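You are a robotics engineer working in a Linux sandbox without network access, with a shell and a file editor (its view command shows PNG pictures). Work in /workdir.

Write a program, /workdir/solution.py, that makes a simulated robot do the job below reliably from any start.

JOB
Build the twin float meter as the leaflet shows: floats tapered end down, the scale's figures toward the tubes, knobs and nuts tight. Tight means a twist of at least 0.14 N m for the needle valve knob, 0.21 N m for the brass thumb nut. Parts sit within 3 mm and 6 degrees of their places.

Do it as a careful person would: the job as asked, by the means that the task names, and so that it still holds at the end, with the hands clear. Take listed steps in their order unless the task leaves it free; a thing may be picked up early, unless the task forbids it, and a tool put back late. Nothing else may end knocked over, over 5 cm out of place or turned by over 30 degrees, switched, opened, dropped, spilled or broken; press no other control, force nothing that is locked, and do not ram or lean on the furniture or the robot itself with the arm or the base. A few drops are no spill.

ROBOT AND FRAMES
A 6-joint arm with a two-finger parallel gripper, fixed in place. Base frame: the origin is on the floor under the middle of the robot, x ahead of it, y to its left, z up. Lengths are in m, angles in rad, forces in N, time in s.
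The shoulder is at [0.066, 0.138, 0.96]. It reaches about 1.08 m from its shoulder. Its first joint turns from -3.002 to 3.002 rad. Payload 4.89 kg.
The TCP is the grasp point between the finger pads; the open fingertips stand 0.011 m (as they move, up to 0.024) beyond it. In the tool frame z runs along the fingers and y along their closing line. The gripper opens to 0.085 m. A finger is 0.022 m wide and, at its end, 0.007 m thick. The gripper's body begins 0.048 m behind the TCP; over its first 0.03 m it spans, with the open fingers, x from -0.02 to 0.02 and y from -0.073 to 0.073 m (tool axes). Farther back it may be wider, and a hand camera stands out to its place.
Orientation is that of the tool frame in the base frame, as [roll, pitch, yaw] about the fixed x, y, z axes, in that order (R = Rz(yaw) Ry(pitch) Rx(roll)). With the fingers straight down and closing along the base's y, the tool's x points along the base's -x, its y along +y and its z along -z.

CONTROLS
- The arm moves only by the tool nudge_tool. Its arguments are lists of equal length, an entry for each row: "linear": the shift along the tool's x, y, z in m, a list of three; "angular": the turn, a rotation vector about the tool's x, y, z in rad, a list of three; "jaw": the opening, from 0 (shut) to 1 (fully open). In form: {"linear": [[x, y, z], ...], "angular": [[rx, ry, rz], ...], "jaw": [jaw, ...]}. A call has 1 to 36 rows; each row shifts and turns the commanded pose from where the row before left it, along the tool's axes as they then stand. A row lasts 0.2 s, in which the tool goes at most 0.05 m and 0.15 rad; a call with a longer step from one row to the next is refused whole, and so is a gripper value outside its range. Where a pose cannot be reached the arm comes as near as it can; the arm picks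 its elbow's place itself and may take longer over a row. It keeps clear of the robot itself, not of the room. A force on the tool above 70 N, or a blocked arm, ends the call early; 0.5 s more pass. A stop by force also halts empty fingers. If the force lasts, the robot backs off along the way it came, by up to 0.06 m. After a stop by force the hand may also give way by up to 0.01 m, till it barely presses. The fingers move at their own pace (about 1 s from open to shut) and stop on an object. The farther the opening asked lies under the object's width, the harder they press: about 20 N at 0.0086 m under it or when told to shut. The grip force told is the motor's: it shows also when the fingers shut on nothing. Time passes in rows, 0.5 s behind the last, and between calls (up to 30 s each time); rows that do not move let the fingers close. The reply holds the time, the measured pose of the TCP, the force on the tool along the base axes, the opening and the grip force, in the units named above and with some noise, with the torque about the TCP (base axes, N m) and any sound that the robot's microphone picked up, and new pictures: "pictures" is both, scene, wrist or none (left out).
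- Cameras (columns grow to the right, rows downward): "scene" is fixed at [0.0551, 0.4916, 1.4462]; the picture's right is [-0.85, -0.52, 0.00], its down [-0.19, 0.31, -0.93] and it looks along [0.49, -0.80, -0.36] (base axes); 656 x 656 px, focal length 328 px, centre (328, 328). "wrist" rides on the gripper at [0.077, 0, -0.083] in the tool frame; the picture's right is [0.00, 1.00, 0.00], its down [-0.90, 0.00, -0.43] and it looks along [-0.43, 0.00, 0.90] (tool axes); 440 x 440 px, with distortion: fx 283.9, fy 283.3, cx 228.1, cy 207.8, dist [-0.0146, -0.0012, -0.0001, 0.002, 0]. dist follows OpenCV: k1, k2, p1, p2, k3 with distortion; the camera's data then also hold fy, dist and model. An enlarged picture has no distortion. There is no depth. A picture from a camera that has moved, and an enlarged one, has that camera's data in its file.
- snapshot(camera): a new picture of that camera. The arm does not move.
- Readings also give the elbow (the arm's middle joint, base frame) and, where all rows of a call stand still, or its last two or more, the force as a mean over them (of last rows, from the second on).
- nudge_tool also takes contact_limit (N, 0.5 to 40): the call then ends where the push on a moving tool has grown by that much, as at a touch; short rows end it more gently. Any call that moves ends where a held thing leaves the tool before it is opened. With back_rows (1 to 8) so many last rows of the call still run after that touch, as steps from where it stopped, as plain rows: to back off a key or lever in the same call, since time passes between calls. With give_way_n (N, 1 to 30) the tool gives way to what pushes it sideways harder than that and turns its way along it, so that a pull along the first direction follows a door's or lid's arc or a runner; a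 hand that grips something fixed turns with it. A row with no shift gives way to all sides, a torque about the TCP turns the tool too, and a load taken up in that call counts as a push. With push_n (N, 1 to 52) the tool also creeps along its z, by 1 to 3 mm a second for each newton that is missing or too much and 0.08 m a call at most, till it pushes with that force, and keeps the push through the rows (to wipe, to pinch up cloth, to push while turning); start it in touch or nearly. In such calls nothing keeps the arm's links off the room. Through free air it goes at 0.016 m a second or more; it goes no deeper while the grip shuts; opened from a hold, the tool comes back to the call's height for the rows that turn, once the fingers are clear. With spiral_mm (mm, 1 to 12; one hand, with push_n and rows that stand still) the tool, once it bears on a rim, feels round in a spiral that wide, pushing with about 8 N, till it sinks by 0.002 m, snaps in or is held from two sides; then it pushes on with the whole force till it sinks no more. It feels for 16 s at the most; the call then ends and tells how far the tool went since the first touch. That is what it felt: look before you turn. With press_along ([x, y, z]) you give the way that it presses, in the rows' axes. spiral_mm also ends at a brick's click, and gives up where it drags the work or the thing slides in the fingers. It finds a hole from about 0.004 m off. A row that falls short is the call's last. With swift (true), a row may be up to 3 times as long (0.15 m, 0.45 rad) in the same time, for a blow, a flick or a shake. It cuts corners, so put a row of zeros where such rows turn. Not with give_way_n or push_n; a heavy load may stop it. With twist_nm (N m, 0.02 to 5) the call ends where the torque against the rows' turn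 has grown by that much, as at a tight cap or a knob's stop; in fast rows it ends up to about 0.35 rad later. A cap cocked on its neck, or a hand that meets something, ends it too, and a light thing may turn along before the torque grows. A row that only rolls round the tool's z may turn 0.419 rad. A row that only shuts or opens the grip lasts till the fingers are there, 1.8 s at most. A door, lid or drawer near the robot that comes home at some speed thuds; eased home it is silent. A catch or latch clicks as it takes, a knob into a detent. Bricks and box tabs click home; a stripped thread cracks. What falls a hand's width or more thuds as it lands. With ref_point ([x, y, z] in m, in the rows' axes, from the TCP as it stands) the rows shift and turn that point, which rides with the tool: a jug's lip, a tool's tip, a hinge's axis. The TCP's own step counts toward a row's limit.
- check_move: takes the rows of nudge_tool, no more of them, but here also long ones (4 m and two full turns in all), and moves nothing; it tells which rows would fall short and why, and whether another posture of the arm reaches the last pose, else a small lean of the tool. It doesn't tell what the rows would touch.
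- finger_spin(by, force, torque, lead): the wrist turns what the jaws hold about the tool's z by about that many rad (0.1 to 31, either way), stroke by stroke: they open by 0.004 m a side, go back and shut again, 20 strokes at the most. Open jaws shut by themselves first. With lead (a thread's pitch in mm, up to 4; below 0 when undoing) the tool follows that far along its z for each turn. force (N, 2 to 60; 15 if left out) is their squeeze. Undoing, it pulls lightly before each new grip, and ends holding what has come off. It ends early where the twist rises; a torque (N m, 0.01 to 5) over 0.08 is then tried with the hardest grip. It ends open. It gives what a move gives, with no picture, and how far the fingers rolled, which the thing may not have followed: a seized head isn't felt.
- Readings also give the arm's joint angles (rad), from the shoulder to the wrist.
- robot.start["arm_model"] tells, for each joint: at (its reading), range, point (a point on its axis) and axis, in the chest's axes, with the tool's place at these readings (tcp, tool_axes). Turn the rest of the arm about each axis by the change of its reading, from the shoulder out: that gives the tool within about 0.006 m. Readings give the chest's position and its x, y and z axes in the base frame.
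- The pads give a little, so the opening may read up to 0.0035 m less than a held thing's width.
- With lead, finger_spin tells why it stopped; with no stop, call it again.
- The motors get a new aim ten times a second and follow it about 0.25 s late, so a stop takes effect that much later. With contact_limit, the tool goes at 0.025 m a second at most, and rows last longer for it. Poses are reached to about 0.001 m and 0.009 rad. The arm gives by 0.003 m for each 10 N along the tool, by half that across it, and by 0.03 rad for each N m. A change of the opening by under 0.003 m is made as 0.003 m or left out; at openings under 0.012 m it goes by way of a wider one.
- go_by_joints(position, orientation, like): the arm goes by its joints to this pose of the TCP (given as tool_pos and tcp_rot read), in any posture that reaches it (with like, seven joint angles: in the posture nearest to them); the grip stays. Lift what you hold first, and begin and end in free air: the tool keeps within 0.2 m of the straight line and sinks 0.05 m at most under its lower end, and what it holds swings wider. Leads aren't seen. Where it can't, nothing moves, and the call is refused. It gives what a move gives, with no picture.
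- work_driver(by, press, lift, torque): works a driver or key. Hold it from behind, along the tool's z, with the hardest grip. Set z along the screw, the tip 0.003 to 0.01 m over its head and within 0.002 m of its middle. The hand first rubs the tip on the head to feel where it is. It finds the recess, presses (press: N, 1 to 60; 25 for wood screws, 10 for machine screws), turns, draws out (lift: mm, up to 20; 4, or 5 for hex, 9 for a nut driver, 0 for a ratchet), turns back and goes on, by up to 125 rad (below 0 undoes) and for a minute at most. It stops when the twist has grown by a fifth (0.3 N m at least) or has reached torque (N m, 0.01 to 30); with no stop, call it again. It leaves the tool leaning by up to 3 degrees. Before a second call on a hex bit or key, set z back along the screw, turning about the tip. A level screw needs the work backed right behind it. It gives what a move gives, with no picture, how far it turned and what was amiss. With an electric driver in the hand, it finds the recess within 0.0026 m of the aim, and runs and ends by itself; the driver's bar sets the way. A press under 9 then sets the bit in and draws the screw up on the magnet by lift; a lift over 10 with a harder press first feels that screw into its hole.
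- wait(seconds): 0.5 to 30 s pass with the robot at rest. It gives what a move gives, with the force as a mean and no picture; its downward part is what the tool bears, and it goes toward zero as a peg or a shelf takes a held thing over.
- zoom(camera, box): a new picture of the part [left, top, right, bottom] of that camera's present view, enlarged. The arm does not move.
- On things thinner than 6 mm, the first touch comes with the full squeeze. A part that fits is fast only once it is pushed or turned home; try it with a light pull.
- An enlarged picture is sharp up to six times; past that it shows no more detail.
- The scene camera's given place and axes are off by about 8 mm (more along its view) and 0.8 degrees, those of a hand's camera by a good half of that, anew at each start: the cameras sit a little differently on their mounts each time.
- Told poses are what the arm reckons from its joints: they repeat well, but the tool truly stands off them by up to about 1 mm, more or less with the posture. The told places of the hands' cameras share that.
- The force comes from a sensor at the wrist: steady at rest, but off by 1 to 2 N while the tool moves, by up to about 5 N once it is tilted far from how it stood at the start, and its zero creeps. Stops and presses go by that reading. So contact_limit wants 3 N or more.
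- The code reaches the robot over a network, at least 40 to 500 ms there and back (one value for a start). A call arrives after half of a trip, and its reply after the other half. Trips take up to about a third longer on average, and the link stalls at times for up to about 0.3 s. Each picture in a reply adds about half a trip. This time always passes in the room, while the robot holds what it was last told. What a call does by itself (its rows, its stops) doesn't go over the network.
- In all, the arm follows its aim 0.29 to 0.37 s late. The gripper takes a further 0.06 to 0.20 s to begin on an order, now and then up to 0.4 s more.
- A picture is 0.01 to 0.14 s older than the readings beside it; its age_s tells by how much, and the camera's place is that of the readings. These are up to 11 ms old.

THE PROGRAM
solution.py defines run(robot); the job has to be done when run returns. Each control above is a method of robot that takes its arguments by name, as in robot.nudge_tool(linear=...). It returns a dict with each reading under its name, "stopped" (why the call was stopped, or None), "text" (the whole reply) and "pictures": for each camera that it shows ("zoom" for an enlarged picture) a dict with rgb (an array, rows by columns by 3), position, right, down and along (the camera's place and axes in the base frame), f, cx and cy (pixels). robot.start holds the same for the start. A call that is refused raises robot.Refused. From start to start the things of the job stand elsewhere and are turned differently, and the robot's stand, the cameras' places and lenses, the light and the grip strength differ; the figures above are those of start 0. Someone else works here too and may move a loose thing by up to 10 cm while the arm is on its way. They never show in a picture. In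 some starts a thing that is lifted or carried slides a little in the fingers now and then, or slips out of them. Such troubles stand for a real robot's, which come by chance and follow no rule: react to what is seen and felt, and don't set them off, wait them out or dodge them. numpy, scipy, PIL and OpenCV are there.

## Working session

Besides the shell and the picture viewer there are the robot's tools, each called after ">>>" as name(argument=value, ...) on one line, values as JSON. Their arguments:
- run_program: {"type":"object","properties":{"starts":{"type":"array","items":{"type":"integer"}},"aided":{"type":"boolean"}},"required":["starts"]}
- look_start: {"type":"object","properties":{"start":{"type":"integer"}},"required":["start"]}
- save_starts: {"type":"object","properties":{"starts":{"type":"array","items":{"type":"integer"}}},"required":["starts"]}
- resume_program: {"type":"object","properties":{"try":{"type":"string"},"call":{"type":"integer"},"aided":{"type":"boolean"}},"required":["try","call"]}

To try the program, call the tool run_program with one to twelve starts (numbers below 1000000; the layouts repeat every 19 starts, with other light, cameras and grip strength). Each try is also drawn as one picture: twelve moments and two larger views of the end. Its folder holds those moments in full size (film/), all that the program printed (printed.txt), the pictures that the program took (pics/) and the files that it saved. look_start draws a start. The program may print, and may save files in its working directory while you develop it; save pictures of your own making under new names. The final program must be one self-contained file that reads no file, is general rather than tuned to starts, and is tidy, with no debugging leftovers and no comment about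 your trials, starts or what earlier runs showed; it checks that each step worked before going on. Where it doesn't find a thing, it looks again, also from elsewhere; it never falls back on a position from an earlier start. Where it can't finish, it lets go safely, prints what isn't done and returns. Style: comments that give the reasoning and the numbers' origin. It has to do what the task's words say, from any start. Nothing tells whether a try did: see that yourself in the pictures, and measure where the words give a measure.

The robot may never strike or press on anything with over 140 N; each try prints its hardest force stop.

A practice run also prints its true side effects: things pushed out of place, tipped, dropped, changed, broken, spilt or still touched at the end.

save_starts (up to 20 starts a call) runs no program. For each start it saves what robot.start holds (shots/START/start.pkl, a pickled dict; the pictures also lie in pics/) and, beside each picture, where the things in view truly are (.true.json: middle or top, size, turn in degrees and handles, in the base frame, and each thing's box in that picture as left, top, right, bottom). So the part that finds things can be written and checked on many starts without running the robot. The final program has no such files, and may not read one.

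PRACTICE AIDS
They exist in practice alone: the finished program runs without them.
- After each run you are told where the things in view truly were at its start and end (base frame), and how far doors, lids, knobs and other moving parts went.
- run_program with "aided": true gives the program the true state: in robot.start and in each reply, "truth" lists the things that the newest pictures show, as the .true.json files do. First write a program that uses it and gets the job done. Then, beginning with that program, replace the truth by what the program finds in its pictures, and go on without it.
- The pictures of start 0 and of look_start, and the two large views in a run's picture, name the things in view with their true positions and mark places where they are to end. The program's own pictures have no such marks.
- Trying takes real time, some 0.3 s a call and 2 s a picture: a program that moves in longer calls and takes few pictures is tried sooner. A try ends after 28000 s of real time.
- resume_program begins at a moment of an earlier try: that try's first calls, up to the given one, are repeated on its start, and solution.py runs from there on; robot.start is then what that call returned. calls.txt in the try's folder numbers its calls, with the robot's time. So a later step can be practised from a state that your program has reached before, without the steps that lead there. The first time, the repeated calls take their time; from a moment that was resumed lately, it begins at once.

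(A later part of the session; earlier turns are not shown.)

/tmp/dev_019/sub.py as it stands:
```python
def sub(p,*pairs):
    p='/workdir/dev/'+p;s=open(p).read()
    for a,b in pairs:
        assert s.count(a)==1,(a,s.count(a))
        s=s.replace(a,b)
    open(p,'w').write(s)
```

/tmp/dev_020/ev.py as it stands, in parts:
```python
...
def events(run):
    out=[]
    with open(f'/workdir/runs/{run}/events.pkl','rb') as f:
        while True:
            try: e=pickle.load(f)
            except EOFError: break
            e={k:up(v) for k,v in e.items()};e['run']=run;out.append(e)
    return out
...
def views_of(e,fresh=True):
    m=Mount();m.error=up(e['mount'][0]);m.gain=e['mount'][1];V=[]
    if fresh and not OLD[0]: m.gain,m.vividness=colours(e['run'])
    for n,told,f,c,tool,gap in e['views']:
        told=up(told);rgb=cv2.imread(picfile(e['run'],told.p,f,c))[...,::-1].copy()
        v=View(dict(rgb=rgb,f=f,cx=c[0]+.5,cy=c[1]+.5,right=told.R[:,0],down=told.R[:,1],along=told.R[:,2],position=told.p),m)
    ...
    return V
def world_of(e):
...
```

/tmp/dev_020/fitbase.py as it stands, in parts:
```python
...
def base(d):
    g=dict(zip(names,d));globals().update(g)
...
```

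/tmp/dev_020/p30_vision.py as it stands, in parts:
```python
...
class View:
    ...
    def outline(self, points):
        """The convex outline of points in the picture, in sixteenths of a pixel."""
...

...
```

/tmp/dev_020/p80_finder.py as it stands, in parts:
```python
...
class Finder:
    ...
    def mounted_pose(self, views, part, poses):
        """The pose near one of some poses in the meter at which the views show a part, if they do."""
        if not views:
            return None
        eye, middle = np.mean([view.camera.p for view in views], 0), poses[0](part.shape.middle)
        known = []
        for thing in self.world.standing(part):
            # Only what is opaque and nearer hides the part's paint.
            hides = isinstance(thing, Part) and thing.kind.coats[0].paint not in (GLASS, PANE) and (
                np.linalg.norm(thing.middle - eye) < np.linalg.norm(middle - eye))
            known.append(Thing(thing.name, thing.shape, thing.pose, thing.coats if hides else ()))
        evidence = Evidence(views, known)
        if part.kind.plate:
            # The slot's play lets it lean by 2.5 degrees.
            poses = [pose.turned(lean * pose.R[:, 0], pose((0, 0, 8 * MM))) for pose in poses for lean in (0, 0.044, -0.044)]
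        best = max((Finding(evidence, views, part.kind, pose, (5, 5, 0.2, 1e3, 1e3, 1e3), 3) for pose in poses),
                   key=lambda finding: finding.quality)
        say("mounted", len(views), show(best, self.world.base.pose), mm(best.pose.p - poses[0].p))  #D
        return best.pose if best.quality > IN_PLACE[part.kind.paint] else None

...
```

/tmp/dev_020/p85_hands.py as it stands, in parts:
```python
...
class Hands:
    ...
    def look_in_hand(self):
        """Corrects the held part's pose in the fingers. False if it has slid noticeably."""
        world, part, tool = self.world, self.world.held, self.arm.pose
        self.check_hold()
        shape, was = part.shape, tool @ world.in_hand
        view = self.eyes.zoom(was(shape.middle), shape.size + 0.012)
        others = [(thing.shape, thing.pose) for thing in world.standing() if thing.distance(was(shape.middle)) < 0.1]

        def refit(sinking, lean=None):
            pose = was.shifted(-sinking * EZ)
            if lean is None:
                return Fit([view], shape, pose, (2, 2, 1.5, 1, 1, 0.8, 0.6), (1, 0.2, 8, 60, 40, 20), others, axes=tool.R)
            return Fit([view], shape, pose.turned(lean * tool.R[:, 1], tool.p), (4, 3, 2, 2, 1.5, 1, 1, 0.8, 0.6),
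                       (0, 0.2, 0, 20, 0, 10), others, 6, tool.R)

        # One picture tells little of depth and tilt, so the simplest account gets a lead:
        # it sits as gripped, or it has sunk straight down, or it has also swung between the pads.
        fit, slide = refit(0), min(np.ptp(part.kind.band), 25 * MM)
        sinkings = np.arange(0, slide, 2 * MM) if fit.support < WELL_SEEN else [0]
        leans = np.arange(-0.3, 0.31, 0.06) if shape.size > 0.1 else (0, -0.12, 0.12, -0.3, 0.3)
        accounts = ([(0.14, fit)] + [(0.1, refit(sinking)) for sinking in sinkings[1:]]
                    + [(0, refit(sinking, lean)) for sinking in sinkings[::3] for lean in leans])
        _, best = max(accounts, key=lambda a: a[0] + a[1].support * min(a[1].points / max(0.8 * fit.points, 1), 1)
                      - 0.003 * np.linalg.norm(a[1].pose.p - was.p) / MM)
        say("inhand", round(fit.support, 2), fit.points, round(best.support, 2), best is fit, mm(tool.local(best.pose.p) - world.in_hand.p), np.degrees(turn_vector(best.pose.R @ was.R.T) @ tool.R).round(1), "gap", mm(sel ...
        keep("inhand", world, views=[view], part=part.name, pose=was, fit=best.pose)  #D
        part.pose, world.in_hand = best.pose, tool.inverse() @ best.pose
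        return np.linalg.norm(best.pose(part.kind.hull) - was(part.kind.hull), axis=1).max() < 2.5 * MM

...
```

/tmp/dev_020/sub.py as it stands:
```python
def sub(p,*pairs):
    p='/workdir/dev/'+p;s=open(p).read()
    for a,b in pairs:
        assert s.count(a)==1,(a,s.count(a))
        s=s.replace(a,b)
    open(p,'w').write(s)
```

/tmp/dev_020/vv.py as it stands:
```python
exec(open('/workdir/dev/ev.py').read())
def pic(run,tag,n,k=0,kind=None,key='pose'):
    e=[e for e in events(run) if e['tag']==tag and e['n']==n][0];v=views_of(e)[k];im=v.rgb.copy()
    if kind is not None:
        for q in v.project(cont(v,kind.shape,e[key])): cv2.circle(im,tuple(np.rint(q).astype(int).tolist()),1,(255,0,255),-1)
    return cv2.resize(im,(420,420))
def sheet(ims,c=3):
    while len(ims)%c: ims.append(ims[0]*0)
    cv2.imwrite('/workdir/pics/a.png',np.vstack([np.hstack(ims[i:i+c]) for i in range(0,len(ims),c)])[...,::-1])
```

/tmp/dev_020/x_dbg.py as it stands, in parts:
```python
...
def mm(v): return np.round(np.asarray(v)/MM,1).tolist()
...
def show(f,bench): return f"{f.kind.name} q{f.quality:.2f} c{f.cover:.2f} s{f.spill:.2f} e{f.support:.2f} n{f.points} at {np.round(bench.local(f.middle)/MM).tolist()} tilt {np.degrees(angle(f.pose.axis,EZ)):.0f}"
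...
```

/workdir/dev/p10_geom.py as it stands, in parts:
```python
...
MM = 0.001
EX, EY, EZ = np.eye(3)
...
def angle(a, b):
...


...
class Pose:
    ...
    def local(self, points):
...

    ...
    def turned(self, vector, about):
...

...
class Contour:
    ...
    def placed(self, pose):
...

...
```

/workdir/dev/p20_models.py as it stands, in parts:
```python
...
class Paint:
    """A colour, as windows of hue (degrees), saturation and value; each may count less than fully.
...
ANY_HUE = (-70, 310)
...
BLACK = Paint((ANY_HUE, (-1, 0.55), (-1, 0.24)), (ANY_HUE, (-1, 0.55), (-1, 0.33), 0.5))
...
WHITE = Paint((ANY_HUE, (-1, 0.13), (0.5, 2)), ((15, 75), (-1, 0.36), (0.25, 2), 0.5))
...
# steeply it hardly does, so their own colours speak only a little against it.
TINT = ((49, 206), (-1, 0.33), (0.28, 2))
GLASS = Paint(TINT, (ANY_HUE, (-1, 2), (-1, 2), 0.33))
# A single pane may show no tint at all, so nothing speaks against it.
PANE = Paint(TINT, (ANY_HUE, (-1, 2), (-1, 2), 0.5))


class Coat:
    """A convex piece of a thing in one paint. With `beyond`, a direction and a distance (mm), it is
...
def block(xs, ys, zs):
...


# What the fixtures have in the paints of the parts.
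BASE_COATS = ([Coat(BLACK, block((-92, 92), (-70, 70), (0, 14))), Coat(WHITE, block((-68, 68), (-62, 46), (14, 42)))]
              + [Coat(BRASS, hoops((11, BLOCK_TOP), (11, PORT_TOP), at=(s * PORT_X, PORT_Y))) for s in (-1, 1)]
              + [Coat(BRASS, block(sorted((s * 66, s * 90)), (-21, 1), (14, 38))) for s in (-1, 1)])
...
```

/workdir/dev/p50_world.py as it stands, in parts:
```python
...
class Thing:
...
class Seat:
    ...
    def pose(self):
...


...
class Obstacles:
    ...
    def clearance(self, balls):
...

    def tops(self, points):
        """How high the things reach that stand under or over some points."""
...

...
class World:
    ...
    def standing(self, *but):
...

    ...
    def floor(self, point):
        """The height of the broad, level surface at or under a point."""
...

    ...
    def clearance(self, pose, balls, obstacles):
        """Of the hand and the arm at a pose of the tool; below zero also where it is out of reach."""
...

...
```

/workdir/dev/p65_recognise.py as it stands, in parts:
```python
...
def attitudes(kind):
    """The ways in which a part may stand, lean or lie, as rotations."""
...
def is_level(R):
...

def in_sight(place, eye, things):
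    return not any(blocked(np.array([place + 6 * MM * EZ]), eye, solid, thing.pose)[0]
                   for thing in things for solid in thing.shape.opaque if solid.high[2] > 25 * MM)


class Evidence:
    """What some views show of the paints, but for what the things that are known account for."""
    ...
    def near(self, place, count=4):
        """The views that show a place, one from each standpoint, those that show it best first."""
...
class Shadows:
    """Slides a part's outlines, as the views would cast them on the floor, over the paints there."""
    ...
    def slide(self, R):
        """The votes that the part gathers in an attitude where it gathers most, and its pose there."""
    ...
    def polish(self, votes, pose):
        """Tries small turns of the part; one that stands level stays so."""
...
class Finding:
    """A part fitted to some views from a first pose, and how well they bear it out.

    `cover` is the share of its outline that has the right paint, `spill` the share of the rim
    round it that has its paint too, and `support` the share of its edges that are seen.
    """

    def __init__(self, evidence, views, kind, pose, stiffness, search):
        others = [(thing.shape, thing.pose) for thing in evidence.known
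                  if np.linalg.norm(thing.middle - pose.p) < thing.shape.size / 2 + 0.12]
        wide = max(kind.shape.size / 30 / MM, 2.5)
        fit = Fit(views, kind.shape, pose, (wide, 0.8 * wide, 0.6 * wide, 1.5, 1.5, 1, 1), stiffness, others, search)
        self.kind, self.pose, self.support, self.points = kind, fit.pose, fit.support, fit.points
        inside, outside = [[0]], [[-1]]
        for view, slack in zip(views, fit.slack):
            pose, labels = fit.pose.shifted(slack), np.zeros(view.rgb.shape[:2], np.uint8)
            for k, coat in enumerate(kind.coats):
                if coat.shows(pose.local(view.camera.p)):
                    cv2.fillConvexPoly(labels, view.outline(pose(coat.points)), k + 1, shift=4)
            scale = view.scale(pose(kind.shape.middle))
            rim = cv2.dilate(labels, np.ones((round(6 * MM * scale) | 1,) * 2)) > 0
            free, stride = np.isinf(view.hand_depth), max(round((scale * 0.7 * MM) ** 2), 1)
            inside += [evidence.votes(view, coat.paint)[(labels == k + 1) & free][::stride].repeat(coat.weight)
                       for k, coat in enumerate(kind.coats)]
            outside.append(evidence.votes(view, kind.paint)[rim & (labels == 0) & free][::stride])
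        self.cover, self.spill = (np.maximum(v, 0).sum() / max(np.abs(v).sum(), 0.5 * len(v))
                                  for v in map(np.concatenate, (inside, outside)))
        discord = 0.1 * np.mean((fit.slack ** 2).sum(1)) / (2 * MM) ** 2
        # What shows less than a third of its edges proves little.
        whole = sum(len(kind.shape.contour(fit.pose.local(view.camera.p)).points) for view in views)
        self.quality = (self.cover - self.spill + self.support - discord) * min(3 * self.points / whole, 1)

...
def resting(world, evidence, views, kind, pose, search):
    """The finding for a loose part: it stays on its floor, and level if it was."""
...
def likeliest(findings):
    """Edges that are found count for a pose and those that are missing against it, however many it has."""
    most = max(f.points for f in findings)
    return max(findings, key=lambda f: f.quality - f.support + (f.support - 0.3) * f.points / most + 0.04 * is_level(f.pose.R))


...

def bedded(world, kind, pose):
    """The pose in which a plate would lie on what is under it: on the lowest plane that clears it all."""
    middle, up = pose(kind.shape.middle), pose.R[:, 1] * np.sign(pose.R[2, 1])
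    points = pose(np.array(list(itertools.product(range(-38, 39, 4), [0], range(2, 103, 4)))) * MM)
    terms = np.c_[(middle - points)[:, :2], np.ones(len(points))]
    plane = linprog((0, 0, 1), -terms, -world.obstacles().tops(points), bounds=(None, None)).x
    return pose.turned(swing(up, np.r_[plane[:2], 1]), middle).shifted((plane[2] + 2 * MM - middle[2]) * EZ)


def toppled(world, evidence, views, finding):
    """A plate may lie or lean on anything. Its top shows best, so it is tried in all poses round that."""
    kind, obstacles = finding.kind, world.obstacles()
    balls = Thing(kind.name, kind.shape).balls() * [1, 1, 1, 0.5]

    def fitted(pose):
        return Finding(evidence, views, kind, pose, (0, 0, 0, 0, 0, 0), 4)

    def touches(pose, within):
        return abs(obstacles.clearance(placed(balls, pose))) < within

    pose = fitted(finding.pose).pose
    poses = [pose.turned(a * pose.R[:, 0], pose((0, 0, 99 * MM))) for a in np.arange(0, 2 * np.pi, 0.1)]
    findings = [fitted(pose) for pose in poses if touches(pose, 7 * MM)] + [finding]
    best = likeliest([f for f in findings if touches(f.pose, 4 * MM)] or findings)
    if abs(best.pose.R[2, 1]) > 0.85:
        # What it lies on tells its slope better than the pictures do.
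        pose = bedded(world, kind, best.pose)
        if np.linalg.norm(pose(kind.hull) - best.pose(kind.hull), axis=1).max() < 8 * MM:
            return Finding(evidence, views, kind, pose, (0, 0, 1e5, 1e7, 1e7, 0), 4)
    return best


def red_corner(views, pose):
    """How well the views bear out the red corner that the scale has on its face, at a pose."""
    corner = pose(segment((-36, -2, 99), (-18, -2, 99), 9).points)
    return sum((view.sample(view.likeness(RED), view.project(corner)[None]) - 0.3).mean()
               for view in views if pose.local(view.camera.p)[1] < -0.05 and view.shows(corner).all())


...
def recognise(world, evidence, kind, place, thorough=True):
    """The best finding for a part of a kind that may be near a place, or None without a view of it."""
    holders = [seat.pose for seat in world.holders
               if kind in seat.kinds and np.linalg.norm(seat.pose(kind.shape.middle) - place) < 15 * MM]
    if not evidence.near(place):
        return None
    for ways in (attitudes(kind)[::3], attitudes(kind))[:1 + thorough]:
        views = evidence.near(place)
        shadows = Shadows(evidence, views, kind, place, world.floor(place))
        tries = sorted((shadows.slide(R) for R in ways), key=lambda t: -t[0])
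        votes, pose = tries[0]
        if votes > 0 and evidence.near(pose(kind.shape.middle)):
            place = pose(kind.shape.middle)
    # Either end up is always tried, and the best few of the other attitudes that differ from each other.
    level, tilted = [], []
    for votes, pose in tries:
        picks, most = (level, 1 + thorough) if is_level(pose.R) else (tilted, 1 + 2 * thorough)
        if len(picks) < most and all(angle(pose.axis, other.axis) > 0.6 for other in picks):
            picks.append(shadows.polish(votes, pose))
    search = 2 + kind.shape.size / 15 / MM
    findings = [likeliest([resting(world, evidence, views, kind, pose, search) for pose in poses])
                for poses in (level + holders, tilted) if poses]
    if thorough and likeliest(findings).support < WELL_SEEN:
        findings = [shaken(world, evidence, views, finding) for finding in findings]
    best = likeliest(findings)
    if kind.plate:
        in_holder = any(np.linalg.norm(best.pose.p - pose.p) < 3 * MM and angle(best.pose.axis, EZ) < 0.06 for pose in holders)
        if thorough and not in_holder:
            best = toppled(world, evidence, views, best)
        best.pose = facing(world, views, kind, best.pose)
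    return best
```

```bash
cd /workdir; cat > /tmp/e.py <<'E'
exec(open('/workdir/dev/sub.py').read())
sub('p20_models.py',
('''# A single pane may show no tint at all, so nothing speaks against it.
PANE = Paint(TINT, (ANY_HUE, (-1, 2), (-1, 2), 0.5))
''','''# A single pane may not tint a tray at all, but it always dulls the bench's blue from 0.37 to about 0.2.
PANE = Paint(((49, 220), (-1, 0.28), (0.28, 2)), ((-70, 200), (-1, 2), (-1, 2), 0.5), ((215, 310), (-1, 2), (-1, 2), 0.5),
             (ANY_HUE, (-1, 2), (-1, 0.3), 0.5))
'''),
('''TINT = ((49, 206), (-1, 0.33), (0.28, 2))
GLASS = Paint(TINT, ''','''GLASS = Paint(((49, 206), (-1, 0.33), (0.28, 2)), '''),
('''BASE_COATS = ([Coat(BLACK, block((-92, 92), (-70, 70), (0, 14))), Coat(WHITE, block((-68, 68), (-62, 46), (14, 42)))]
''','''BASE_COATS = ([Coat(paint, block((-92, 92), (-70, 70), (0, 14))) for paint in (BLACK, PANE)]
              + [Coat(paint, block((-68, 68), (-62, 46), (14, 42))) for paint in (WHITE, PANE)]
'''))
sub('p65_recognise.py',
('''    round it that has its paint too, and `support` the share of its edges that are seen.
''','''    round it that has its paint too, and `support` the share of its edges that are seen.
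    `votes` is the sum of all votes within its outline.
'''),
('''        discord =''','''        self.votes = np.concatenate(inside).sum()
        discord ='''),
('''    most = max(f.points for f in findings)
    return max(findings, key=lambda f: f.quality - f.support + (f.support - 0.3) * f.points / most + 0.04 * is_level(f.pose.R))
''','''    points, votes = max(f.points for f in findings), max(max(f.votes for f in findings), 1)
    # A plate that is seen edge on covers little, and so easily has the right paint all over.
    return max(findings, key=lambda f: (f.votes / votes if f.kind.plate else f.quality - f.support)
               + (f.support - 0.3) * f.points / points + 0.04 * is_level(f.pose.R))
'''),
('''    if not evidence.near(place):
        return None
''','''    if kind.plate:
        holders = [pose for holder in holders for pose in leaning(holder)]
    if not evidence.near(place):
        return None
'''),
('''np.linalg.norm(best.pose.p - pose.p) < 3 * MM and angle(best.pose.axis, EZ) < 0.06 for''','''np.linalg.norm(best.pose.p - pose.p) < 3 * MM and angle(best.pose.axis, EZ) < 0.1 for'''),
('''def red_corner(''','''def leaning(pose):
    """The poses of a plate in a slot, whose play lets it lean by about 3 degrees."""
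    return [pose.turned(lean * pose.R[:, 0], pose((0, 0, 8 * MM))) for lean in (0, 0.048, -0.048)]


def red_corner('''))
sub('p80_finder.py',
('''            # The slot's play lets it lean by 2.5 degrees.
            poses = [pose.turned(lean * pose.R[:, 0], pose((0, 0, 8 * MM))) for pose in poses for lean in (0, 0.044, -0.044)]
''','''            poses = [pose for upright in poses for pose in leaning(upright)]
'''))
E
python3 /tmp/e.py; export OMP_NUM_THREADS=1; (python3 dev/y2.py 019_start12 > /tmp/o1 2>&1 &  python3 dev/y2.py 019_start4 019_start6 019_start8 > /tmp/o2 2>&1; wait); cat /tmp/o1 /tmp/o2
```

```text
019_start12
   541 2 splash guard q1.31 c0.97 s0.00 e0.34 n139 at [-79.0, -215.0, 2.0] tilt 90 face [-0. -0.  1.] (-79, -215, 2, 90) OK 3.2
   621 2 splash guard q1.20 c0.72 s0.04 e0.52 n83 at [204.0, 140.0, 40.0] tilt 124 face [ 0.1 -0.5  0.8] (219, 50, 22, 90) BAD 5.7
   623 3 splash guard q1.36 c0.87 s0.00 e0.49 n307 at [219.0, 50.0, 22.0] tilt 90 face [-0. -0.  1.] (219, 50, 22, 90) OK 7.1
   657 2 splash guard q0.79 c0.87 s0.12 e0.06 n217 at [250.0, 60.0, 43.0] tilt 106 face [0.3 0.6 0.8] (219, 50, 22, 90) BAD 4.5
   659 3 splash guard q0.89 c0.81 s0.10 e0.19 n313 at [228.0, 55.0, 28.0] tilt 104 face [0.1 0.3 1. ] (219, 50, 22, 90) BAD 6.0
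   677 2 splash guard q1.20 c0.88 s0.00 e0.32 n185 at [-80.0, -122.0, 2.0] tilt 90 face [-0. -0.  1.] (-80, -122, 2, 90) OK 3.5
   679 3 splash guard q1.28 c0.87 s0.00 e0.41 n267 at [-80.0, -123.0, 2.0] tilt 90 face [-0. -0.  1.] (-80, -122, 2, 90) OK 6.6
   690 2 splash guard q1.30 c0.89 s0.00 e0.42 n174 at [-78.0, -121.0, 2.0] tilt 90 face [-0. -0.  1.] (-78, -121, 2, 90) OK 5.1
   692 3 splash guard q1.33 c0.88 s0.00 e0.45 n207 at [-78.0, -121.0, 2.0] tilt 90 face [-0. -0.  1.] (-78, -121, 2, 90) OK 7.4
   697 2 splash guard q1.54 c0.92 s0.03 e0.77 n57 at [-77.0, -122.0, 2.0] tilt 90 face [-0. -0.  1.] (-78, -121, 2, 90) OK 2.4
   699 3 splash guard q1.41 c0.89 s0.01 e0.54 n137 at [-77.0, -122.0, 2.0] tilt 90 face [-0. -0.  1.] (-78, -121, 2, 90) OK 7.4
   710 2 splash guard q1.34 c0.88 s0.02 e0.48 n134 at [-130.0, -123.0, 10.0] tilt 95 face [0.  0.1 1. ] (-131, -121, 2, 90) BAD 4.4
   715 2 splash guard q1.25 c0.87 s0.07 e0.48 n60 at [-129.0, -123.0, 9.0] tilt 90 face [0.2 0.  1. ] (-131, -121, 2, 90) BAD 4.6
   726 2 splash guard q1.41 c0.87 s0.01 e0.55 n189 at [-93.0, -123.0, 10.0] tilt 95 face [0.  0.1 1. ] (-92, -121, 2, 90) BAD 3.9
   728 3 splash guard q1.34 c0.87 s0.00 e0.48 n288 at [-93.0, -121.0, 2.0] tilt 90 face [-0. -0.  1.] (-92, -121, 2, 90) OK 6.0
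   739 2 splash guard q1.35 c0.89 s0.00 e0.47 n186 at [-50.0, -121.0, 2.0] tilt 90 face [-0. -0.  1.] (-51, -120, 2, 90) OK 4.1
   741 3 splash guard q1.24 c0.87 s0.00 e0.37 n221 at [-51.0, -120.0, 2.0] tilt 90 face [-0. -0.  1.] (-51, -120, 2, 90) OK 5.3
   753 2 splash guard q1.55 c0.89 s0.01 e0.68 n171 at [-6.0, -120.0, 0.0] tilt 90 face [0. 0. 1.] (-6, -120, 2, 90) OK 4.2
   755 3 splash guard q1.53 c0.87 s0.01 e0.68 n269 at [-6.0, -119.0, 1.0] tilt 90 face [0. 0. 1.] (-6, -120, 2, 90) OK 6.3
   766 2 splash guard q1.43 c0.90 s0.00 e0.54 n156 at [-5.0, -117.0, 0.0] tilt 91 face [-0.  0.  1.] (-5, -118, 2, 90) OK 3.4
   768 3 splash guard q1.48 c0.87 s0.01 e0.61 n235 at [-5.0, -117.0, 0.0] tilt 90 face [0. 0. 1.] (-5, -118, 2, 90) OK 5.2
019_start4
   507 2 scale plate q1.50 c0.96 s0.00 e0.54 n212 at [-48.0, -117.0, 9.0] tilt 82 face [ 0.  -0.1  1. ] (-49, -117, 9, 82) OK 7.0
   525 2 scale plate q1.49 c0.95 s0.00 e0.54 n217 at [-60.0, -159.0, 2.0] tilt 90 face [-0. -0.  1.] (-60, -158, 2, 90) OK 7.5
   586 2 splash guard q1.43 c0.85 s0.00 e0.58 n167 at [270.0, -40.0, 56.0] tilt 0 face [-0.1 -1.  -0. ] (269, -39, 56, 0) OK 4.7
019_start6
   615 2 scale plate q1.41 c0.90 s0.01 e0.52 n194 at [182.0, 24.0, 56.0] tilt 7 face [ 0.  -1.   0.1] (183, 24, 56, 7) OK 9.2
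   617 3 scale plate q1.45 c0.91 s0.01 e0.55 n293 at [182.0, 24.0, 56.0] tilt 7 face [ 0.  -1.   0.1] (183, 24, 56, 7) OK 13.5
   724 2 splash guard q1.30 c0.78 s0.00 e0.52 n169 at [248.0, 40.0, 56.0] tilt 1 face [ 0.1 -1.  -0. ] (251, 36, 56, 3) BAD 5.5
   726 3 splash guard q1.31 c0.81 s0.00 e0.51 n242 at [249.0, 39.0, 56.0] tilt 0 face [ 0.1 -1.  -0. ] (251, 36, 56, 3) BAD 7.7
   736 2 splash guard q1.35 c0.78 s0.00 e0.57 n169 at [248.0, 40.0, 54.0] tilt 1 face [ 0.1 -1.   0. ] (251, 37, 56, 4) BAD 5.0
   738 3 splash guard q1.34 c0.81 s0.00 e0.54 n242 at [249.0, 40.0, 56.0] tilt 0 face [ 0.1 -1.  -0. ] (251, 37, 56, 4) BAD 5.1
   750 3 splash guard q1.34 c0.81 s0.00 e0.54 n242 at [249.0, 40.0, 56.0] tilt 0 face [ 0.1 -1.  -0. ] (251, 37, 56, 4) BAD 6.5
   976 2 splash guard q1.34 c0.98 s0.00 e0.36 n116 at [-40.0, -232.0, 4.0] tilt 97 face [ 0.1 -0.1  1. ] (-39, -230, 2, 90) BAD 2.8
019_start8
   511 2 splash guard q1.46 c0.88 s0.00 e0.59 n169 at [272.0, 49.0, 56.0] tilt 3 face [ 0.3 -1.  -0. ] (274, 46, 56, 0) BAD 1.6
   903 2 splash guard q1.62 c0.97 s0.00 e0.65 n114 at [291.0, -8.0, 10.0] tilt 106 face [ 0.1 -0.3  1. ] (291, -9, 22, 90) BAD 4.4
```

```bash
cd /workdir; cat > /tmp/e.py <<'E'
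exec(open('/workdir/dev/sub.py').read())
s=open('/workdir/dev/p65_recognise.py').read()
a=s.index('def toppled(');b=s.index('def leaning(')
new='''def toppled(world, evidence, views, finding):
    """A plate may also lie or lean on other things: it is tried lying higher up, and in all poses round its top."""
    kind, obstacles = finding.kind, world.obstacles()
    balls = Thing(kind.name, kind.shape).balls() * [1, 1, 1, 0.5]

    def afloat(pose):
        return Finding(evidence, views, kind, pose, (0, 0, 0, 0, 0, 0), 4)

    def touches(pose, within):
        return abs(obstacles.clearance(placed(balls, pose))) < within

    findings = [finding, afloat(finding.pose)]
    for height in world.floor(finding.middle) + np.array([0, 8, 16, 24]) * MM:
        shadows = Shadows(evidence, views, kind, finding.pose(kind.coats[-1].points).mean(0) / 2 + finding.middle / 2, height)
        lying = max((shadows.slide(R) for R in attitudes(kind) if abs(R[2, 1]) > 0.99), key=lambda t: t[0])
        findings.append(afloat(shadows.polish(*lying)))
    pose = likeliest(findings).pose
    poses = [pose.turned(a * pose.R[:, 0], pose((0, 0, 99 * MM))) for a in np.arange(0.1, 6.2, 0.1)]
    findings += [afloat(pose) for pose in poses if touches(pose, 7 * MM)]
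    best = likeliest([f for f in findings if touches(f.pose, 4 * MM)] or findings)
    if abs(best.pose.R[2, 1]) < 0.85:
        return best
    # What it lies on tells its slope better than the pictures do; but it may only just miss that.
    lying = likeliest([Finding(evidence, views, kind, bedded(kind, best.pose, under), (0, 0, 1e5, 1e7, 1e7, 0), 6)
                       for under in (obstacles.tops, lambda points: np.full(len(points), world.floor(best.middle)))])
    return lying if lying.quality > best.quality - 0.15 else best


'''
s=s[:a]+new+s[b:];open('/workdir/dev/p65_recognise.py','w').write(s)
sub('p65_recognise.py',
('''def bedded(world, kind, pose):
    """The pose in which a plate would lie on what is under it: on the lowest plane that clears it all."""''','''def bedded(kind, pose, heights):
    """The pose in which a plate would lie on ground of some heights: on the lowest plane that clears them all."""'''),
('-world.obstacles().tops(points)','-heights(points)'),
('        discord = 0.1','        self.discord = 0.1'),('self.support - discord','self.support - self.discord'),
('(f.votes / votes if f.kind.plate','(f.votes / votes - f.discord if f.kind.plate'))
E
python3 /tmp/e.py; export OMP_NUM_THREADS=1; (python3 dev/y2.py 019_start12 > /tmp/o1 2>&1 &  python3 dev/y2.py 019_start4 019_start6 019_start8 > /tmp/o2 2>&1; wait); cat /tmp/o1 /tmp/o2
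```

```text
019_start12
   541 2 splash guard q1.32 c0.98 s0.00 e0.34 n139 at [-79.0, -215.0, 2.0] tilt 90 face [-0. -0.  1.] (-79, -215, 2, 90) OK 4.6
   621 2 splash guard q1.40 c0.90 s0.00 e0.51 n175 at [219.0, 50.0, 22.0] tilt 90 face [-0. -0.  1.] (219, 50, 22, 90) OK 5.2
   623 3 splash guard q1.36 c0.87 s0.00 e0.49 n307 at [219.0, 50.0, 22.0] tilt 90 face [-0. -0.  1.] (219, 50, 22, 90) OK 8.1
   657 2 splash guard q1.46 c0.90 s0.00 e0.56 n181 at [219.0, 49.0, 22.0] tilt 90 face [-0. -0.  1.] (219, 50, 22, 90) OK 6.6
   659 3 splash guard q1.45 c0.88 s0.00 e0.58 n262 at [219.0, 50.0, 22.0] tilt 90 face [-0. -0.  1.] (219, 50, 22, 90) OK 10.1
   677 2 splash guard q1.39 c0.89 s0.01 e0.51 n185 at [-80.0, -121.0, -0.0] tilt 91 face [-0.  0.  1.] (-80, -122, 2, 90) OK 5.9
   679 3 splash guard q1.42 c0.88 s0.01 e0.55 n216 at [-80.0, -121.0, -0.0] tilt 91 face [-0.  0.  1.] (-80, -122, 2, 90) OK 9.4
   690 2 splash guard q1.30 c0.89 s0.00 e0.41 n174 at [-78.0, -121.0, 2.0] tilt 90 face [-0. -0.  1.] (-78, -121, 2, 90) OK 6.2
   692 3 splash guard q1.32 c0.88 s0.00 e0.45 n207 at [-78.0, -121.0, 2.0] tilt 90 face [-0. -0.  1.] (-78, -121, 2, 90) OK 9.4
   697 2 splash guard q1.54 c0.92 s0.02 e0.77 n57 at [-77.0, -122.0, 2.0] tilt 90 face [-0. -0.  1.] (-78, -121, 2, 90) OK 3.1
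   699 3 splash guard q1.41 c0.89 s0.01 e0.54 n137 at [-77.0, -122.0, 2.0] tilt 90 face [-0. -0.  1.] (-78, -121, 2, 90) OK 9.5
   710 2 splash guard q1.39 c0.89 s0.01 e0.51 n114 at [-131.0, -121.0, 2.0] tilt 90 face [-0. -0.  1.] (-131, -121, 2, 90) OK 7.0
   715 2 splash guard q1.27 c0.88 s0.07 e0.66 n53 at [-131.0, -122.0, 5.0] tilt 92 face [0. 0. 1.] (-131, -121, 2, 90) BAD 6.9
   726 2 splash guard q1.34 c0.89 s0.00 e0.46 n191 at [-92.0, -121.0, 2.0] tilt 90 face [-0. -0.  1.] (-92, -121, 2, 90) OK 4.6
   728 3 splash guard q1.31 c0.87 s0.00 e0.45 n231 at [-93.0, -121.0, 2.0] tilt 90 face [-0. -0.  1.] (-92, -121, 2, 90) OK 8.9
   739 2 splash guard q1.31 c0.88 s0.00 e0.44 n187 at [-51.0, -121.0, 2.0] tilt 90 face [-0. -0.  1.] (-51, -120, 2, 90) OK 5.4
   741 3 splash guard q1.24 c0.87 s0.00 e0.37 n221 at [-51.0, -120.0, 2.0] tilt 90 face [-0. -0.  1.] (-51, -120, 2, 90) OK 8.4
   753 2 splash guard q1.42 c0.89 s0.00 e0.53 n172 at [-6.0, -120.0, 2.0] tilt 90 face [-0. -0.  1.] (-6, -120, 2, 90) OK 5.9
   755 3 splash guard q1.47 c0.88 s0.00 e0.59 n224 at [-6.0, -120.0, 2.0] tilt 90 face [-0. -0.  1.] (-6, -120, 2, 90) OK 7.5
   766 2 splash guard q1.34 c0.90 s0.00 e0.44 n156 at [-5.0, -117.0, 2.0] tilt 90 face [-0. -0.  1.] (-5, -118, 2, 90) OK 5.2
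   768 3 splash guard q1.36 c0.88 s0.00 e0.49 n236 at [-5.0, -117.0, 2.0] tilt 90 face [-0. -0.  1.] (-5, -118, 2, 90) OK 6.0
019_start4
   507 2 scale plate q1.50 c0.96 s0.00 e0.54 n212 at [-48.0, -117.0, 9.0] tilt 82 face [ 0.  -0.1  1. ] (-49, -117, 9, 82) OK 5.0
   525 2 scale plate q1.49 c0.95 s0.00 e0.54 n217 at [-60.0, -159.0, 2.0] tilt 90 face [-0. -0.  1.] (-60, -158, 2, 90) OK 7.4
   586 2 splash guard q1.43 c0.85 s0.00 e0.58 n167 at [270.0, -40.0, 56.0] tilt 0 face [-0.1 -1.  -0. ] (269, -39, 56, 0) OK 4.8
019_start6
   615 2 scale plate q1.41 c0.90 s0.01 e0.52 n195 at [182.0, 24.0, 56.0] tilt 7 face [ 0.  -1.   0.1] (183, 24, 56, 7) OK 10.1
   617 3 scale plate q1.45 c0.91 s0.01 e0.56 n293 at [182.0, 24.0, 56.0] tilt 7 face [ 0.  -1.   0.1] (183, 24, 56, 7) OK 14.3
   724 2 splash guard q1.30 c0.78 s0.00 e0.52 n169 at [248.0, 40.0, 56.0] tilt 1 face [ 0.1 -1.  -0. ] (251, 36, 56, 3) BAD 5.9
   726 3 splash guard q1.31 c0.81 s0.00 e0.51 n242 at [249.0, 39.0, 56.0] tilt 0 face [ 0.1 -1.  -0. ] (251, 36, 56, 3) BAD 8.4
   736 2 splash guard q1.32 c0.79 s0.00 e0.53 n169 at [249.0, 40.0, 56.0] tilt 0 face [ 0.1 -1.  -0. ] (251, 37, 56, 4) BAD 5.8
   738 3 splash guard q1.34 c0.81 s0.00 e0.54 n242 at [249.0, 40.0, 56.0] tilt 0 face [ 0.1 -1.  -0. ] (251, 37, 56, 4) BAD 8.0
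   750 3 splash guard q1.35 c0.81 s0.00 e0.54 n242 at [250.0, 41.0, 56.0] tilt 1 face [ 0.1 -1.  -0. ] (251, 37, 56, 4) BAD 8.3
   976 2 splash guard q1.24 c0.98 s0.00 e0.26 n118 at [-40.0, -231.0, 2.0] tilt 90 face [-0.  0.  1.] (-39, -230, 2, 90) OK 2.6
019_start8
   511 2 splash guard q1.46 c0.88 s0.00 e0.59 n169 at [272.0, 49.0, 56.0] tilt 3 face [ 0.3 -1.  -0. ] (274, 46, 56, 0) BAD 2.1
   903 2 splash guard q1.36 c0.95 s0.00 e0.41 n119 at [291.0, -7.0, 22.0] tilt 90 face [ 0. -0.  1.] (291, -9, 22, 90) OK 5.2
```

```bash
cd /workdir; cat > /tmp/e.py <<'E'
exec(open('/workdir/dev/sub.py').read())
sub('p65_recognise.py',('''    return lying if lying.quality > best.quality - 0.15 else best''','''    return lying if lying.quality > best.quality - 0.15 or apart(kind, lying.pose, best.pose) < 6 * MM else best'''),
('''def in_sight(''','''def apart(kind, a, b):
    """How far apart two poses of a part are, where that is most."""
    return np.linalg.norm(a(kind.hull) - b(kind.hull), axis=1).max()


def in_sight('''))
sub('p85_hands.py',('np.linalg.norm(best.pose(part.kind.hull) - was(part.kind.hull), axis=1).max() <','apart(part.kind, best.pose, was) <'))
E
python3 /tmp/e.py; cat > /tmp/a.py <<'E'
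exec(open('/workdir/dev/vv.py').read())
_l=likeliest
def likeliest(fs):
    b=_l(fs)
    for f in fs: print('    ','*' if f is b else ' ',show(f,w.base.pose),round(f.votes),round(f.discord,2),'top',mm(w.base.pose.local(f.pose((0,0,.104)))),'foot',mm(w.base.pose.local(f.pose.p)))
    print();return b
for run,n in (('019_start8',511),('019_start6',726)):
    e=[e for e in events(run) if e['tag']=='inspect' and e['n']==n][0]
    w=world_of(e);w.attitude=w.base.pose.R;V=views_of(e);k=KINDS[e['kinds'][0]];print(run,[mm(w.base.pose.local(h.pose.p)) for h in w.holders if k in h.kinds])
    shaken=lambda a,b,c,f:f
    f=recognise(w,Evidence(V,w.standing()),k,e['place'])
E
OMP_NUM_THREADS=1 python3 /tmp/a.py
```

```text
019_start8 [[269.4, 44.1, 4.0], [285.0, -9.7, 4.0]]
       splash guard q-0.14 c0.01 s0.20 e0.09 n149 at [256.0, 33.0, 56.0] tilt 0 -29956 0.04 top [255.6, 33.5, 108.0] foot [255.6, 33.5, 4.0]
       splash guard q0.00 c0.00 s0.00 e0.01 n20 at [379.0, 147.0, 52.0] tilt 180 -14624 0.0 top [379.3, 147.5, -0.0] foot [379.3, 147.5, 104.0]
       splash guard q1.48 c0.83 s0.00 e0.65 n167 at [273.0, 46.0, 56.0] tilt 0 18763 0.0 top [273.4, 46.2, 108.0] foot [273.4, 46.2, 4.0]
       splash guard q1.50 c0.83 s0.00 e0.67 n167 at [273.0, 47.0, 56.0] tilt 0 18698 0.0 top [273.4, 46.2, 107.9] foot [273.0, 46.9, 3.9]
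     * splash guard q1.50 c0.84 s0.00 e0.66 n167 at [273.0, 46.0, 56.0] tilt 0 18927 0.0 top [273.5, 46.2, 107.9] foot [273.4, 46.5, 3.9]

       splash guard q0.51 c0.66 s0.17 e0.21 n191 at [234.0, 46.0, 49.0] tilt 103 2503 0.18 top [278.9, 69.8, 37.3] foot [189.1, 22.5, 60.2]
       splash guard q0.42 c0.41 s0.29 e0.31 n196 at [287.0, 58.0, 67.0] tilt 44 -2341 0.01 top [256.6, 38.8, 104.0] foot [318.3, 77.2, 29.6]
     * splash guard q0.67 c0.59 s0.18 e0.27 n197 at [237.0, 43.0, 67.0] tilt 38 2597 0.01 top [268.8, 41.7, 108.4] foot [205.2, 45.0, 26.2]

     * splash guard q1.50 c0.84 s0.00 e0.66 n167 at [273.0, 46.0, 56.0] tilt 0 18927 0.0 top [273.5, 46.2, 107.9] foot [273.4, 46.5, 3.9]
       splash guard q0.67 c0.59 s0.18 e0.27 n197 at [237.0, 43.0, 67.0] tilt 38 2597 0.01 top [268.8, 41.7, 108.4] foot [205.2, 45.0, 26.2]

     * splash guard q1.50 c0.84 s0.00 e0.66 n167 at [273.0, 46.0, 56.0] tilt 0 18927 0.0 top [273.5, 46.2, 107.9] foot [273.4, 46.5, 3.9]
       splash guard q0.67 c0.59 s0.18 e0.27 n197 at [237.0, 43.0, 67.0] tilt 38 2597 0.01 top [268.8, 41.7, 108.4] foot [205.2, 45.0, 26.2]

       splash guard q1.50 c0.84 s0.00 e0.66 n167 at [273.0, 46.0, 56.0] tilt 0 18927 0.0 top [273.5, 46.2, 107.9] foot [273.4, 46.5, 3.9]
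     * splash guard q1.51 c0.84 s0.00 e0.68 n167 at [273.0, 46.0, 55.0] tilt 0 19100 0.0 top [273.5, 46.5, 107.0] foot [273.5, 46.4, 3.0]
       splash guard q0.16 c0.04 s0.04 e0.15 n115 at [211.0, 4.0, 26.0] tilt 106 444 0.0 top [164.0, -13.0, 11.6] foot [257.9, 21.5, 40.1]
       splash guard q0.17 c0.04 s0.02 e0.16 n102 at [219.0, 2.0, 36.0] tilt 70 384 0.0 top [179.5, -27.5, 54.0] foot [257.7, 30.9, 18.0]
       splash guard q0.14 c0.04 s0.04 e0.14 n126 at [223.0, 2.0, 39.0] tilt 85 499 0.0 top [180.3, -26.9, 43.6] foot [265.6, 31.8, 33.8]
       splash guard q0.13 c0.03 s0.03 e0.13 n122 at [224.0, -7.0, 40.0] tilt 97 324 0.0 top [183.3, -39.0, 34.0] foot [264.7, 24.4, 47.0]

       splash guard q0.16 c0.04 s0.04 e0.15 n115 at [211.0, 4.0, 26.0] tilt 106 444 0.0 top [164.0, -13.0, 11.6] foot [257.9, 21.5, 40.1]
       splash guard q0.17 c0.04 s0.02 e0.16 n102 at [219.0, 2.0, 36.0] tilt 70 384 0.0 top [179.5, -27.5, 54.0] foot [257.7, 30.9, 18.0]
     * splash guard q1.46 c0.88 s0.00 e0.59 n169 at [272.0, 49.0, 56.0] tilt 3 20201 0.0 top [273.3, 46.2, 107.5] foot [271.6, 51.0, 3.7]
       splash guard q1.42 c0.97 s0.00 e0.46 n177 at [270.0, 58.0, 57.0] tilt 13 19766 0.0 top [273.3, 46.3, 107.3] foot [266.6, 68.9, 6.1]
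       splash guard q1.20 c0.87 s0.14 e0.51 n180 at [269.0, 59.0, 57.0] tilt 16 13780 0.05 top [273.4, 45.1, 107.2] foot [265.6, 72.3, 7.1]
       splash guard q1.18 c0.83 s0.24 e0.59 n173 at [267.0, 66.0, 60.0] tilt 23 12389 0.0 top [273.3, 46.3, 107.4] foot [261.3, 85.3, 11.7]
       splash guard q0.96 c0.73 s0.09 e0.35 n181 at [266.0, 70.0, 57.0] tilt 28 10172 0.03 top [273.3, 46.3, 102.4] foot [259.0, 93.6, 10.9]
       splash guard q0.73 c0.50 s0.04 e0.31 n253 at [282.0, 18.0, 63.0] tilt 38 128 0.04 top [273.1, 48.6, 104.3] foot [290.7, -13.2, 22.6]
       splash guard q0.71 c0.46 s0.07 e0.33 n217 at [281.0, 19.0, 64.0] tilt 33 -2705 0.0 top [273.4, 45.9, 107.5] foot [288.8, -8.5, 20.2]
       splash guard q0.72 c0.53 s0.04 e0.23 n214 at [280.0, 22.0, 60.0] tilt 30 2266 0.0 top [272.7, 47.1, 104.9] foot [287.3, -2.3, 14.6]
       splash guard q1.16 c0.73 s0.00 e0.43 n185 at [275.0, 40.0, 55.0] tilt 7 14709 0.0 top [273.1, 46.4, 107.1] foot [277.1, 34.0, 3.9]

019_start6 [[243.4, 89.1, 4.0], [249.6, 33.4, 4.0]]
       splash guard q0.87 c0.73 s0.08 e0.25 n190 at [249.0, 38.0, 56.0] tilt 0 30862 0.02 top [249.3, 37.9, 108.0] foot [249.3, 37.9, 4.0]
       splash guard q0.05 c0.01 s0.00 e0.06 n195 at [267.0, -21.0, 56.0] tilt 180 153 0.02 top [267.1, -21.0, 4.0] foot [267.1, -21.0, 108.0]
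     * splash guard q1.31 c0.80 s0.00 e0.51 n242 at [249.0, 39.0, 56.0] tilt 0 41573 0.0 top [249.1, 39.4, 108.0] foot [249.1, 39.5, 4.0]
       splash guard q1.06 c0.74 s0.00 e0.35 n240 at [249.0, 38.0, 56.0] tilt 3 33993 0.03 top [248.6, 40.7, 107.9] foot [249.8, 36.1, 4.0]
       splash guard q1.27 c0.79 s0.00 e0.49 n240 at [249.0, 37.0, 56.0] tilt 2 40072 0.0 top [249.1, 39.7, 107.9] foot [249.8, 35.2, 4.0]

     * splash guard q1.13 c0.85 s0.00 e0.29 n264 at [246.0, 43.0, 58.0] tilt 6 44907 0.0 top [249.4, 38.5, 109.4] foot [243.2, 48.0, 6.1]
       splash guard q0.70 c0.66 s0.10 e0.17 n298 at [217.0, 37.0, 67.0] tilt 33 15021 0.02 top [245.3, 35.3, 110.9] foot [188.3, 39.2, 24.0]
       splash guard q0.69 c0.61 s0.07 e0.17 n284 at [290.0, 47.0, 68.0] tilt 32 10182 0.02 top [263.7, 39.2, 111.6] foot [316.6, 55.6, 23.5]

     * splash guard q1.31 c0.80 s0.00 e0.51 n242 at [249.0, 39.0, 56.0] tilt 0 41573 0.0 top [249.1, 39.4, 108.0] foot [249.1, 39.5, 4.0]
       splash guard q1.13 c0.85 s0.00 e0.29 n264 at [246.0, 43.0, 58.0] tilt 6 44907 0.0 top [249.4, 38.5, 109.4] foot [243.2, 48.0, 6.1]

     * splash guard q1.31 c0.80 s0.00 e0.51 n242 at [249.0, 39.0, 56.0] tilt 0 41573 0.0 top [249.1, 39.4, 108.0] foot [249.1, 39.5, 4.0]
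       splash guard q1.13 c0.85 s0.00 e0.29 n264 at [246.0, 43.0, 58.0] tilt 6 44907 0.0 top [249.4, 38.5, 109.4] foot [243.2, 48.0, 6.1]

     * splash guard q1.31 c0.80 s0.00 e0.51 n242 at [249.0, 39.0, 56.0] tilt 0 41573 0.0 top [249.1, 39.4, 108.0] foot [249.1, 39.5, 4.0]
       splash guard q1.28 c0.79 s0.01 e0.50 n240 at [249.0, 38.0, 55.0] tilt 3 39909 0.0 top [249.1, 40.1, 107.3] foot [249.9, 35.5, 3.4]
       splash guard q0.11 c0.12 s0.10 e0.09 n229 at [260.0, 24.0, 32.0] tilt 107 5793 0.0 top [264.0, -25.3, 16.5] foot [256.2, 73.9, 46.7]
       splash guard q0.24 c0.11 s0.10 e0.23 n224 at [263.0, 15.0, 40.0] tilt 116 6049 0.0 top [267.4, -31.1, 16.5] foot [258.2, 61.5, 62.8]
       splash guard q0.11 c0.11 s0.15 e0.15 n247 at [262.0, 10.0, 47.0] tilt 117 4858 0.0 top [269.2, -35.9, 23.3] foot [254.5, 55.6, 70.4]
       splash guard q0.10 c0.11 s0.11 e0.11 n267 at [263.0, 10.0, 45.0] tilt 107 5827 0.01 top [273.3, -38.2, 30.0] foot [251.9, 59.1, 59.7]

     * splash guard q1.31 c0.80 s0.00 e0.51 n242 at [249.0, 39.0, 56.0] tilt 0 41573 0.0 top [249.1, 39.4, 108.0] foot [249.1, 39.5, 4.0]
       splash guard q0.10 c0.11 s0.11 e0.11 n267 at [263.0, 10.0, 45.0] tilt 107 5827 0.01 top [273.3, -38.2, 30.0] foot [251.9, 59.1, 59.7]
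       splash guard q1.26 c0.82 s0.00 e0.45 n247 at [248.0, 41.0, 56.0] tilt 1 42552 0.0 top [248.9, 39.6, 107.7] foot [247.9, 41.9, 3.7]
       splash guard q0.91 c0.76 s0.00 e0.18 n349 at [247.0, 51.0, 57.0] tilt 12 30879 0.03 top [248.9, 40.4, 108.2] foot [244.9, 61.2, 6.4]
       splash guard q0.94 c0.82 s0.19 e0.32 n316 at [247.0, 62.0, 55.0] tilt 22 27956 0.01 top [249.3, 41.9, 102.9] foot [245.2, 81.5, 6.8]
       splash guard q0.99 c0.80 s0.22 e0.47 n275 at [247.0, 67.0, 64.0] tilt 34 23947 0.06 top [249.6, 37.7, 106.8] foot [243.5, 95.3, 20.4]
       splash guard q0.82 c0.64 s0.02 e0.22 n319 at [253.0, 16.0, 60.0] tilt 41 16666 0.02 top [249.2, 50.3, 99.3] foot [256.5, -17.6, 20.9]
       splash guard q0.91 c0.69 s0.00 e0.22 n317 at [253.0, 15.0, 63.0] tilt 36 22975 0.0 top [249.6, 44.8, 104.8] foot [255.9, -15.7, 20.4]
       splash guard q0.89 c0.72 s0.00 e0.20 n334 at [250.0, 33.0, 56.0] tilt 9 32658 0.03 top [249.2, 41.2, 107.6] foot [250.2, 24.3, 5.0]
```

```bash
cd /workdir; cat > /tmp/e.py <<'E'
exec(open('/workdir/dev/sub.py').read())
sub('p65_recognise.py',
('''    findings = [likeliest([resting(world, evidence, views, kind, pose, search) for pose in poses])
                for poses in (level + holders, tilted) if poses]
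''','''    held, level, tilted = ([resting(world, evidence, views, kind, pose, search) for pose in poses]
                           for poses in (holders, level, tilted))
    findings = [likeliest(group) for group in (level + held, tilted) if group]
'''),
('''        in_holder = any(np.linalg.norm(best.pose.p - pose.p) < 3 * MM and angle(best.pose.axis, EZ) < 0.1 for pose in holders)
        if thorough and not in_holder:
''','''        slotted = [f for f, holder in zip(held, holders)
                   if abs(holder.local(f.pose.p)[1]) < 2.5 * MM and f.quality > max(best.quality - 0.15, 0.9)]
        if slotted:
            best = likeliest(slotted)
        elif thorough:
'''))
E
python3 /tmp/e.py; export OMP_NUM_THREADS=1; (python3 dev/y2.py 019_start12 > /tmp/o1 2>&1 &  python3 dev/y2.py 019_start4 019_start6 019_start8 > /tmp/o2 2>&1; wait); cat /tmp/o1 /tmp/o2 | grep -v OK
```

```text
019_start12
   715 2 splash guard q1.27 c0.88 s0.07 e0.66 n53 at [-131.0, -122.0, 5.0] tilt 92 face [0. 0. 1.] (-131, -121, 2, 90) BAD 8.2
019_start4
019_start6
019_start8
```

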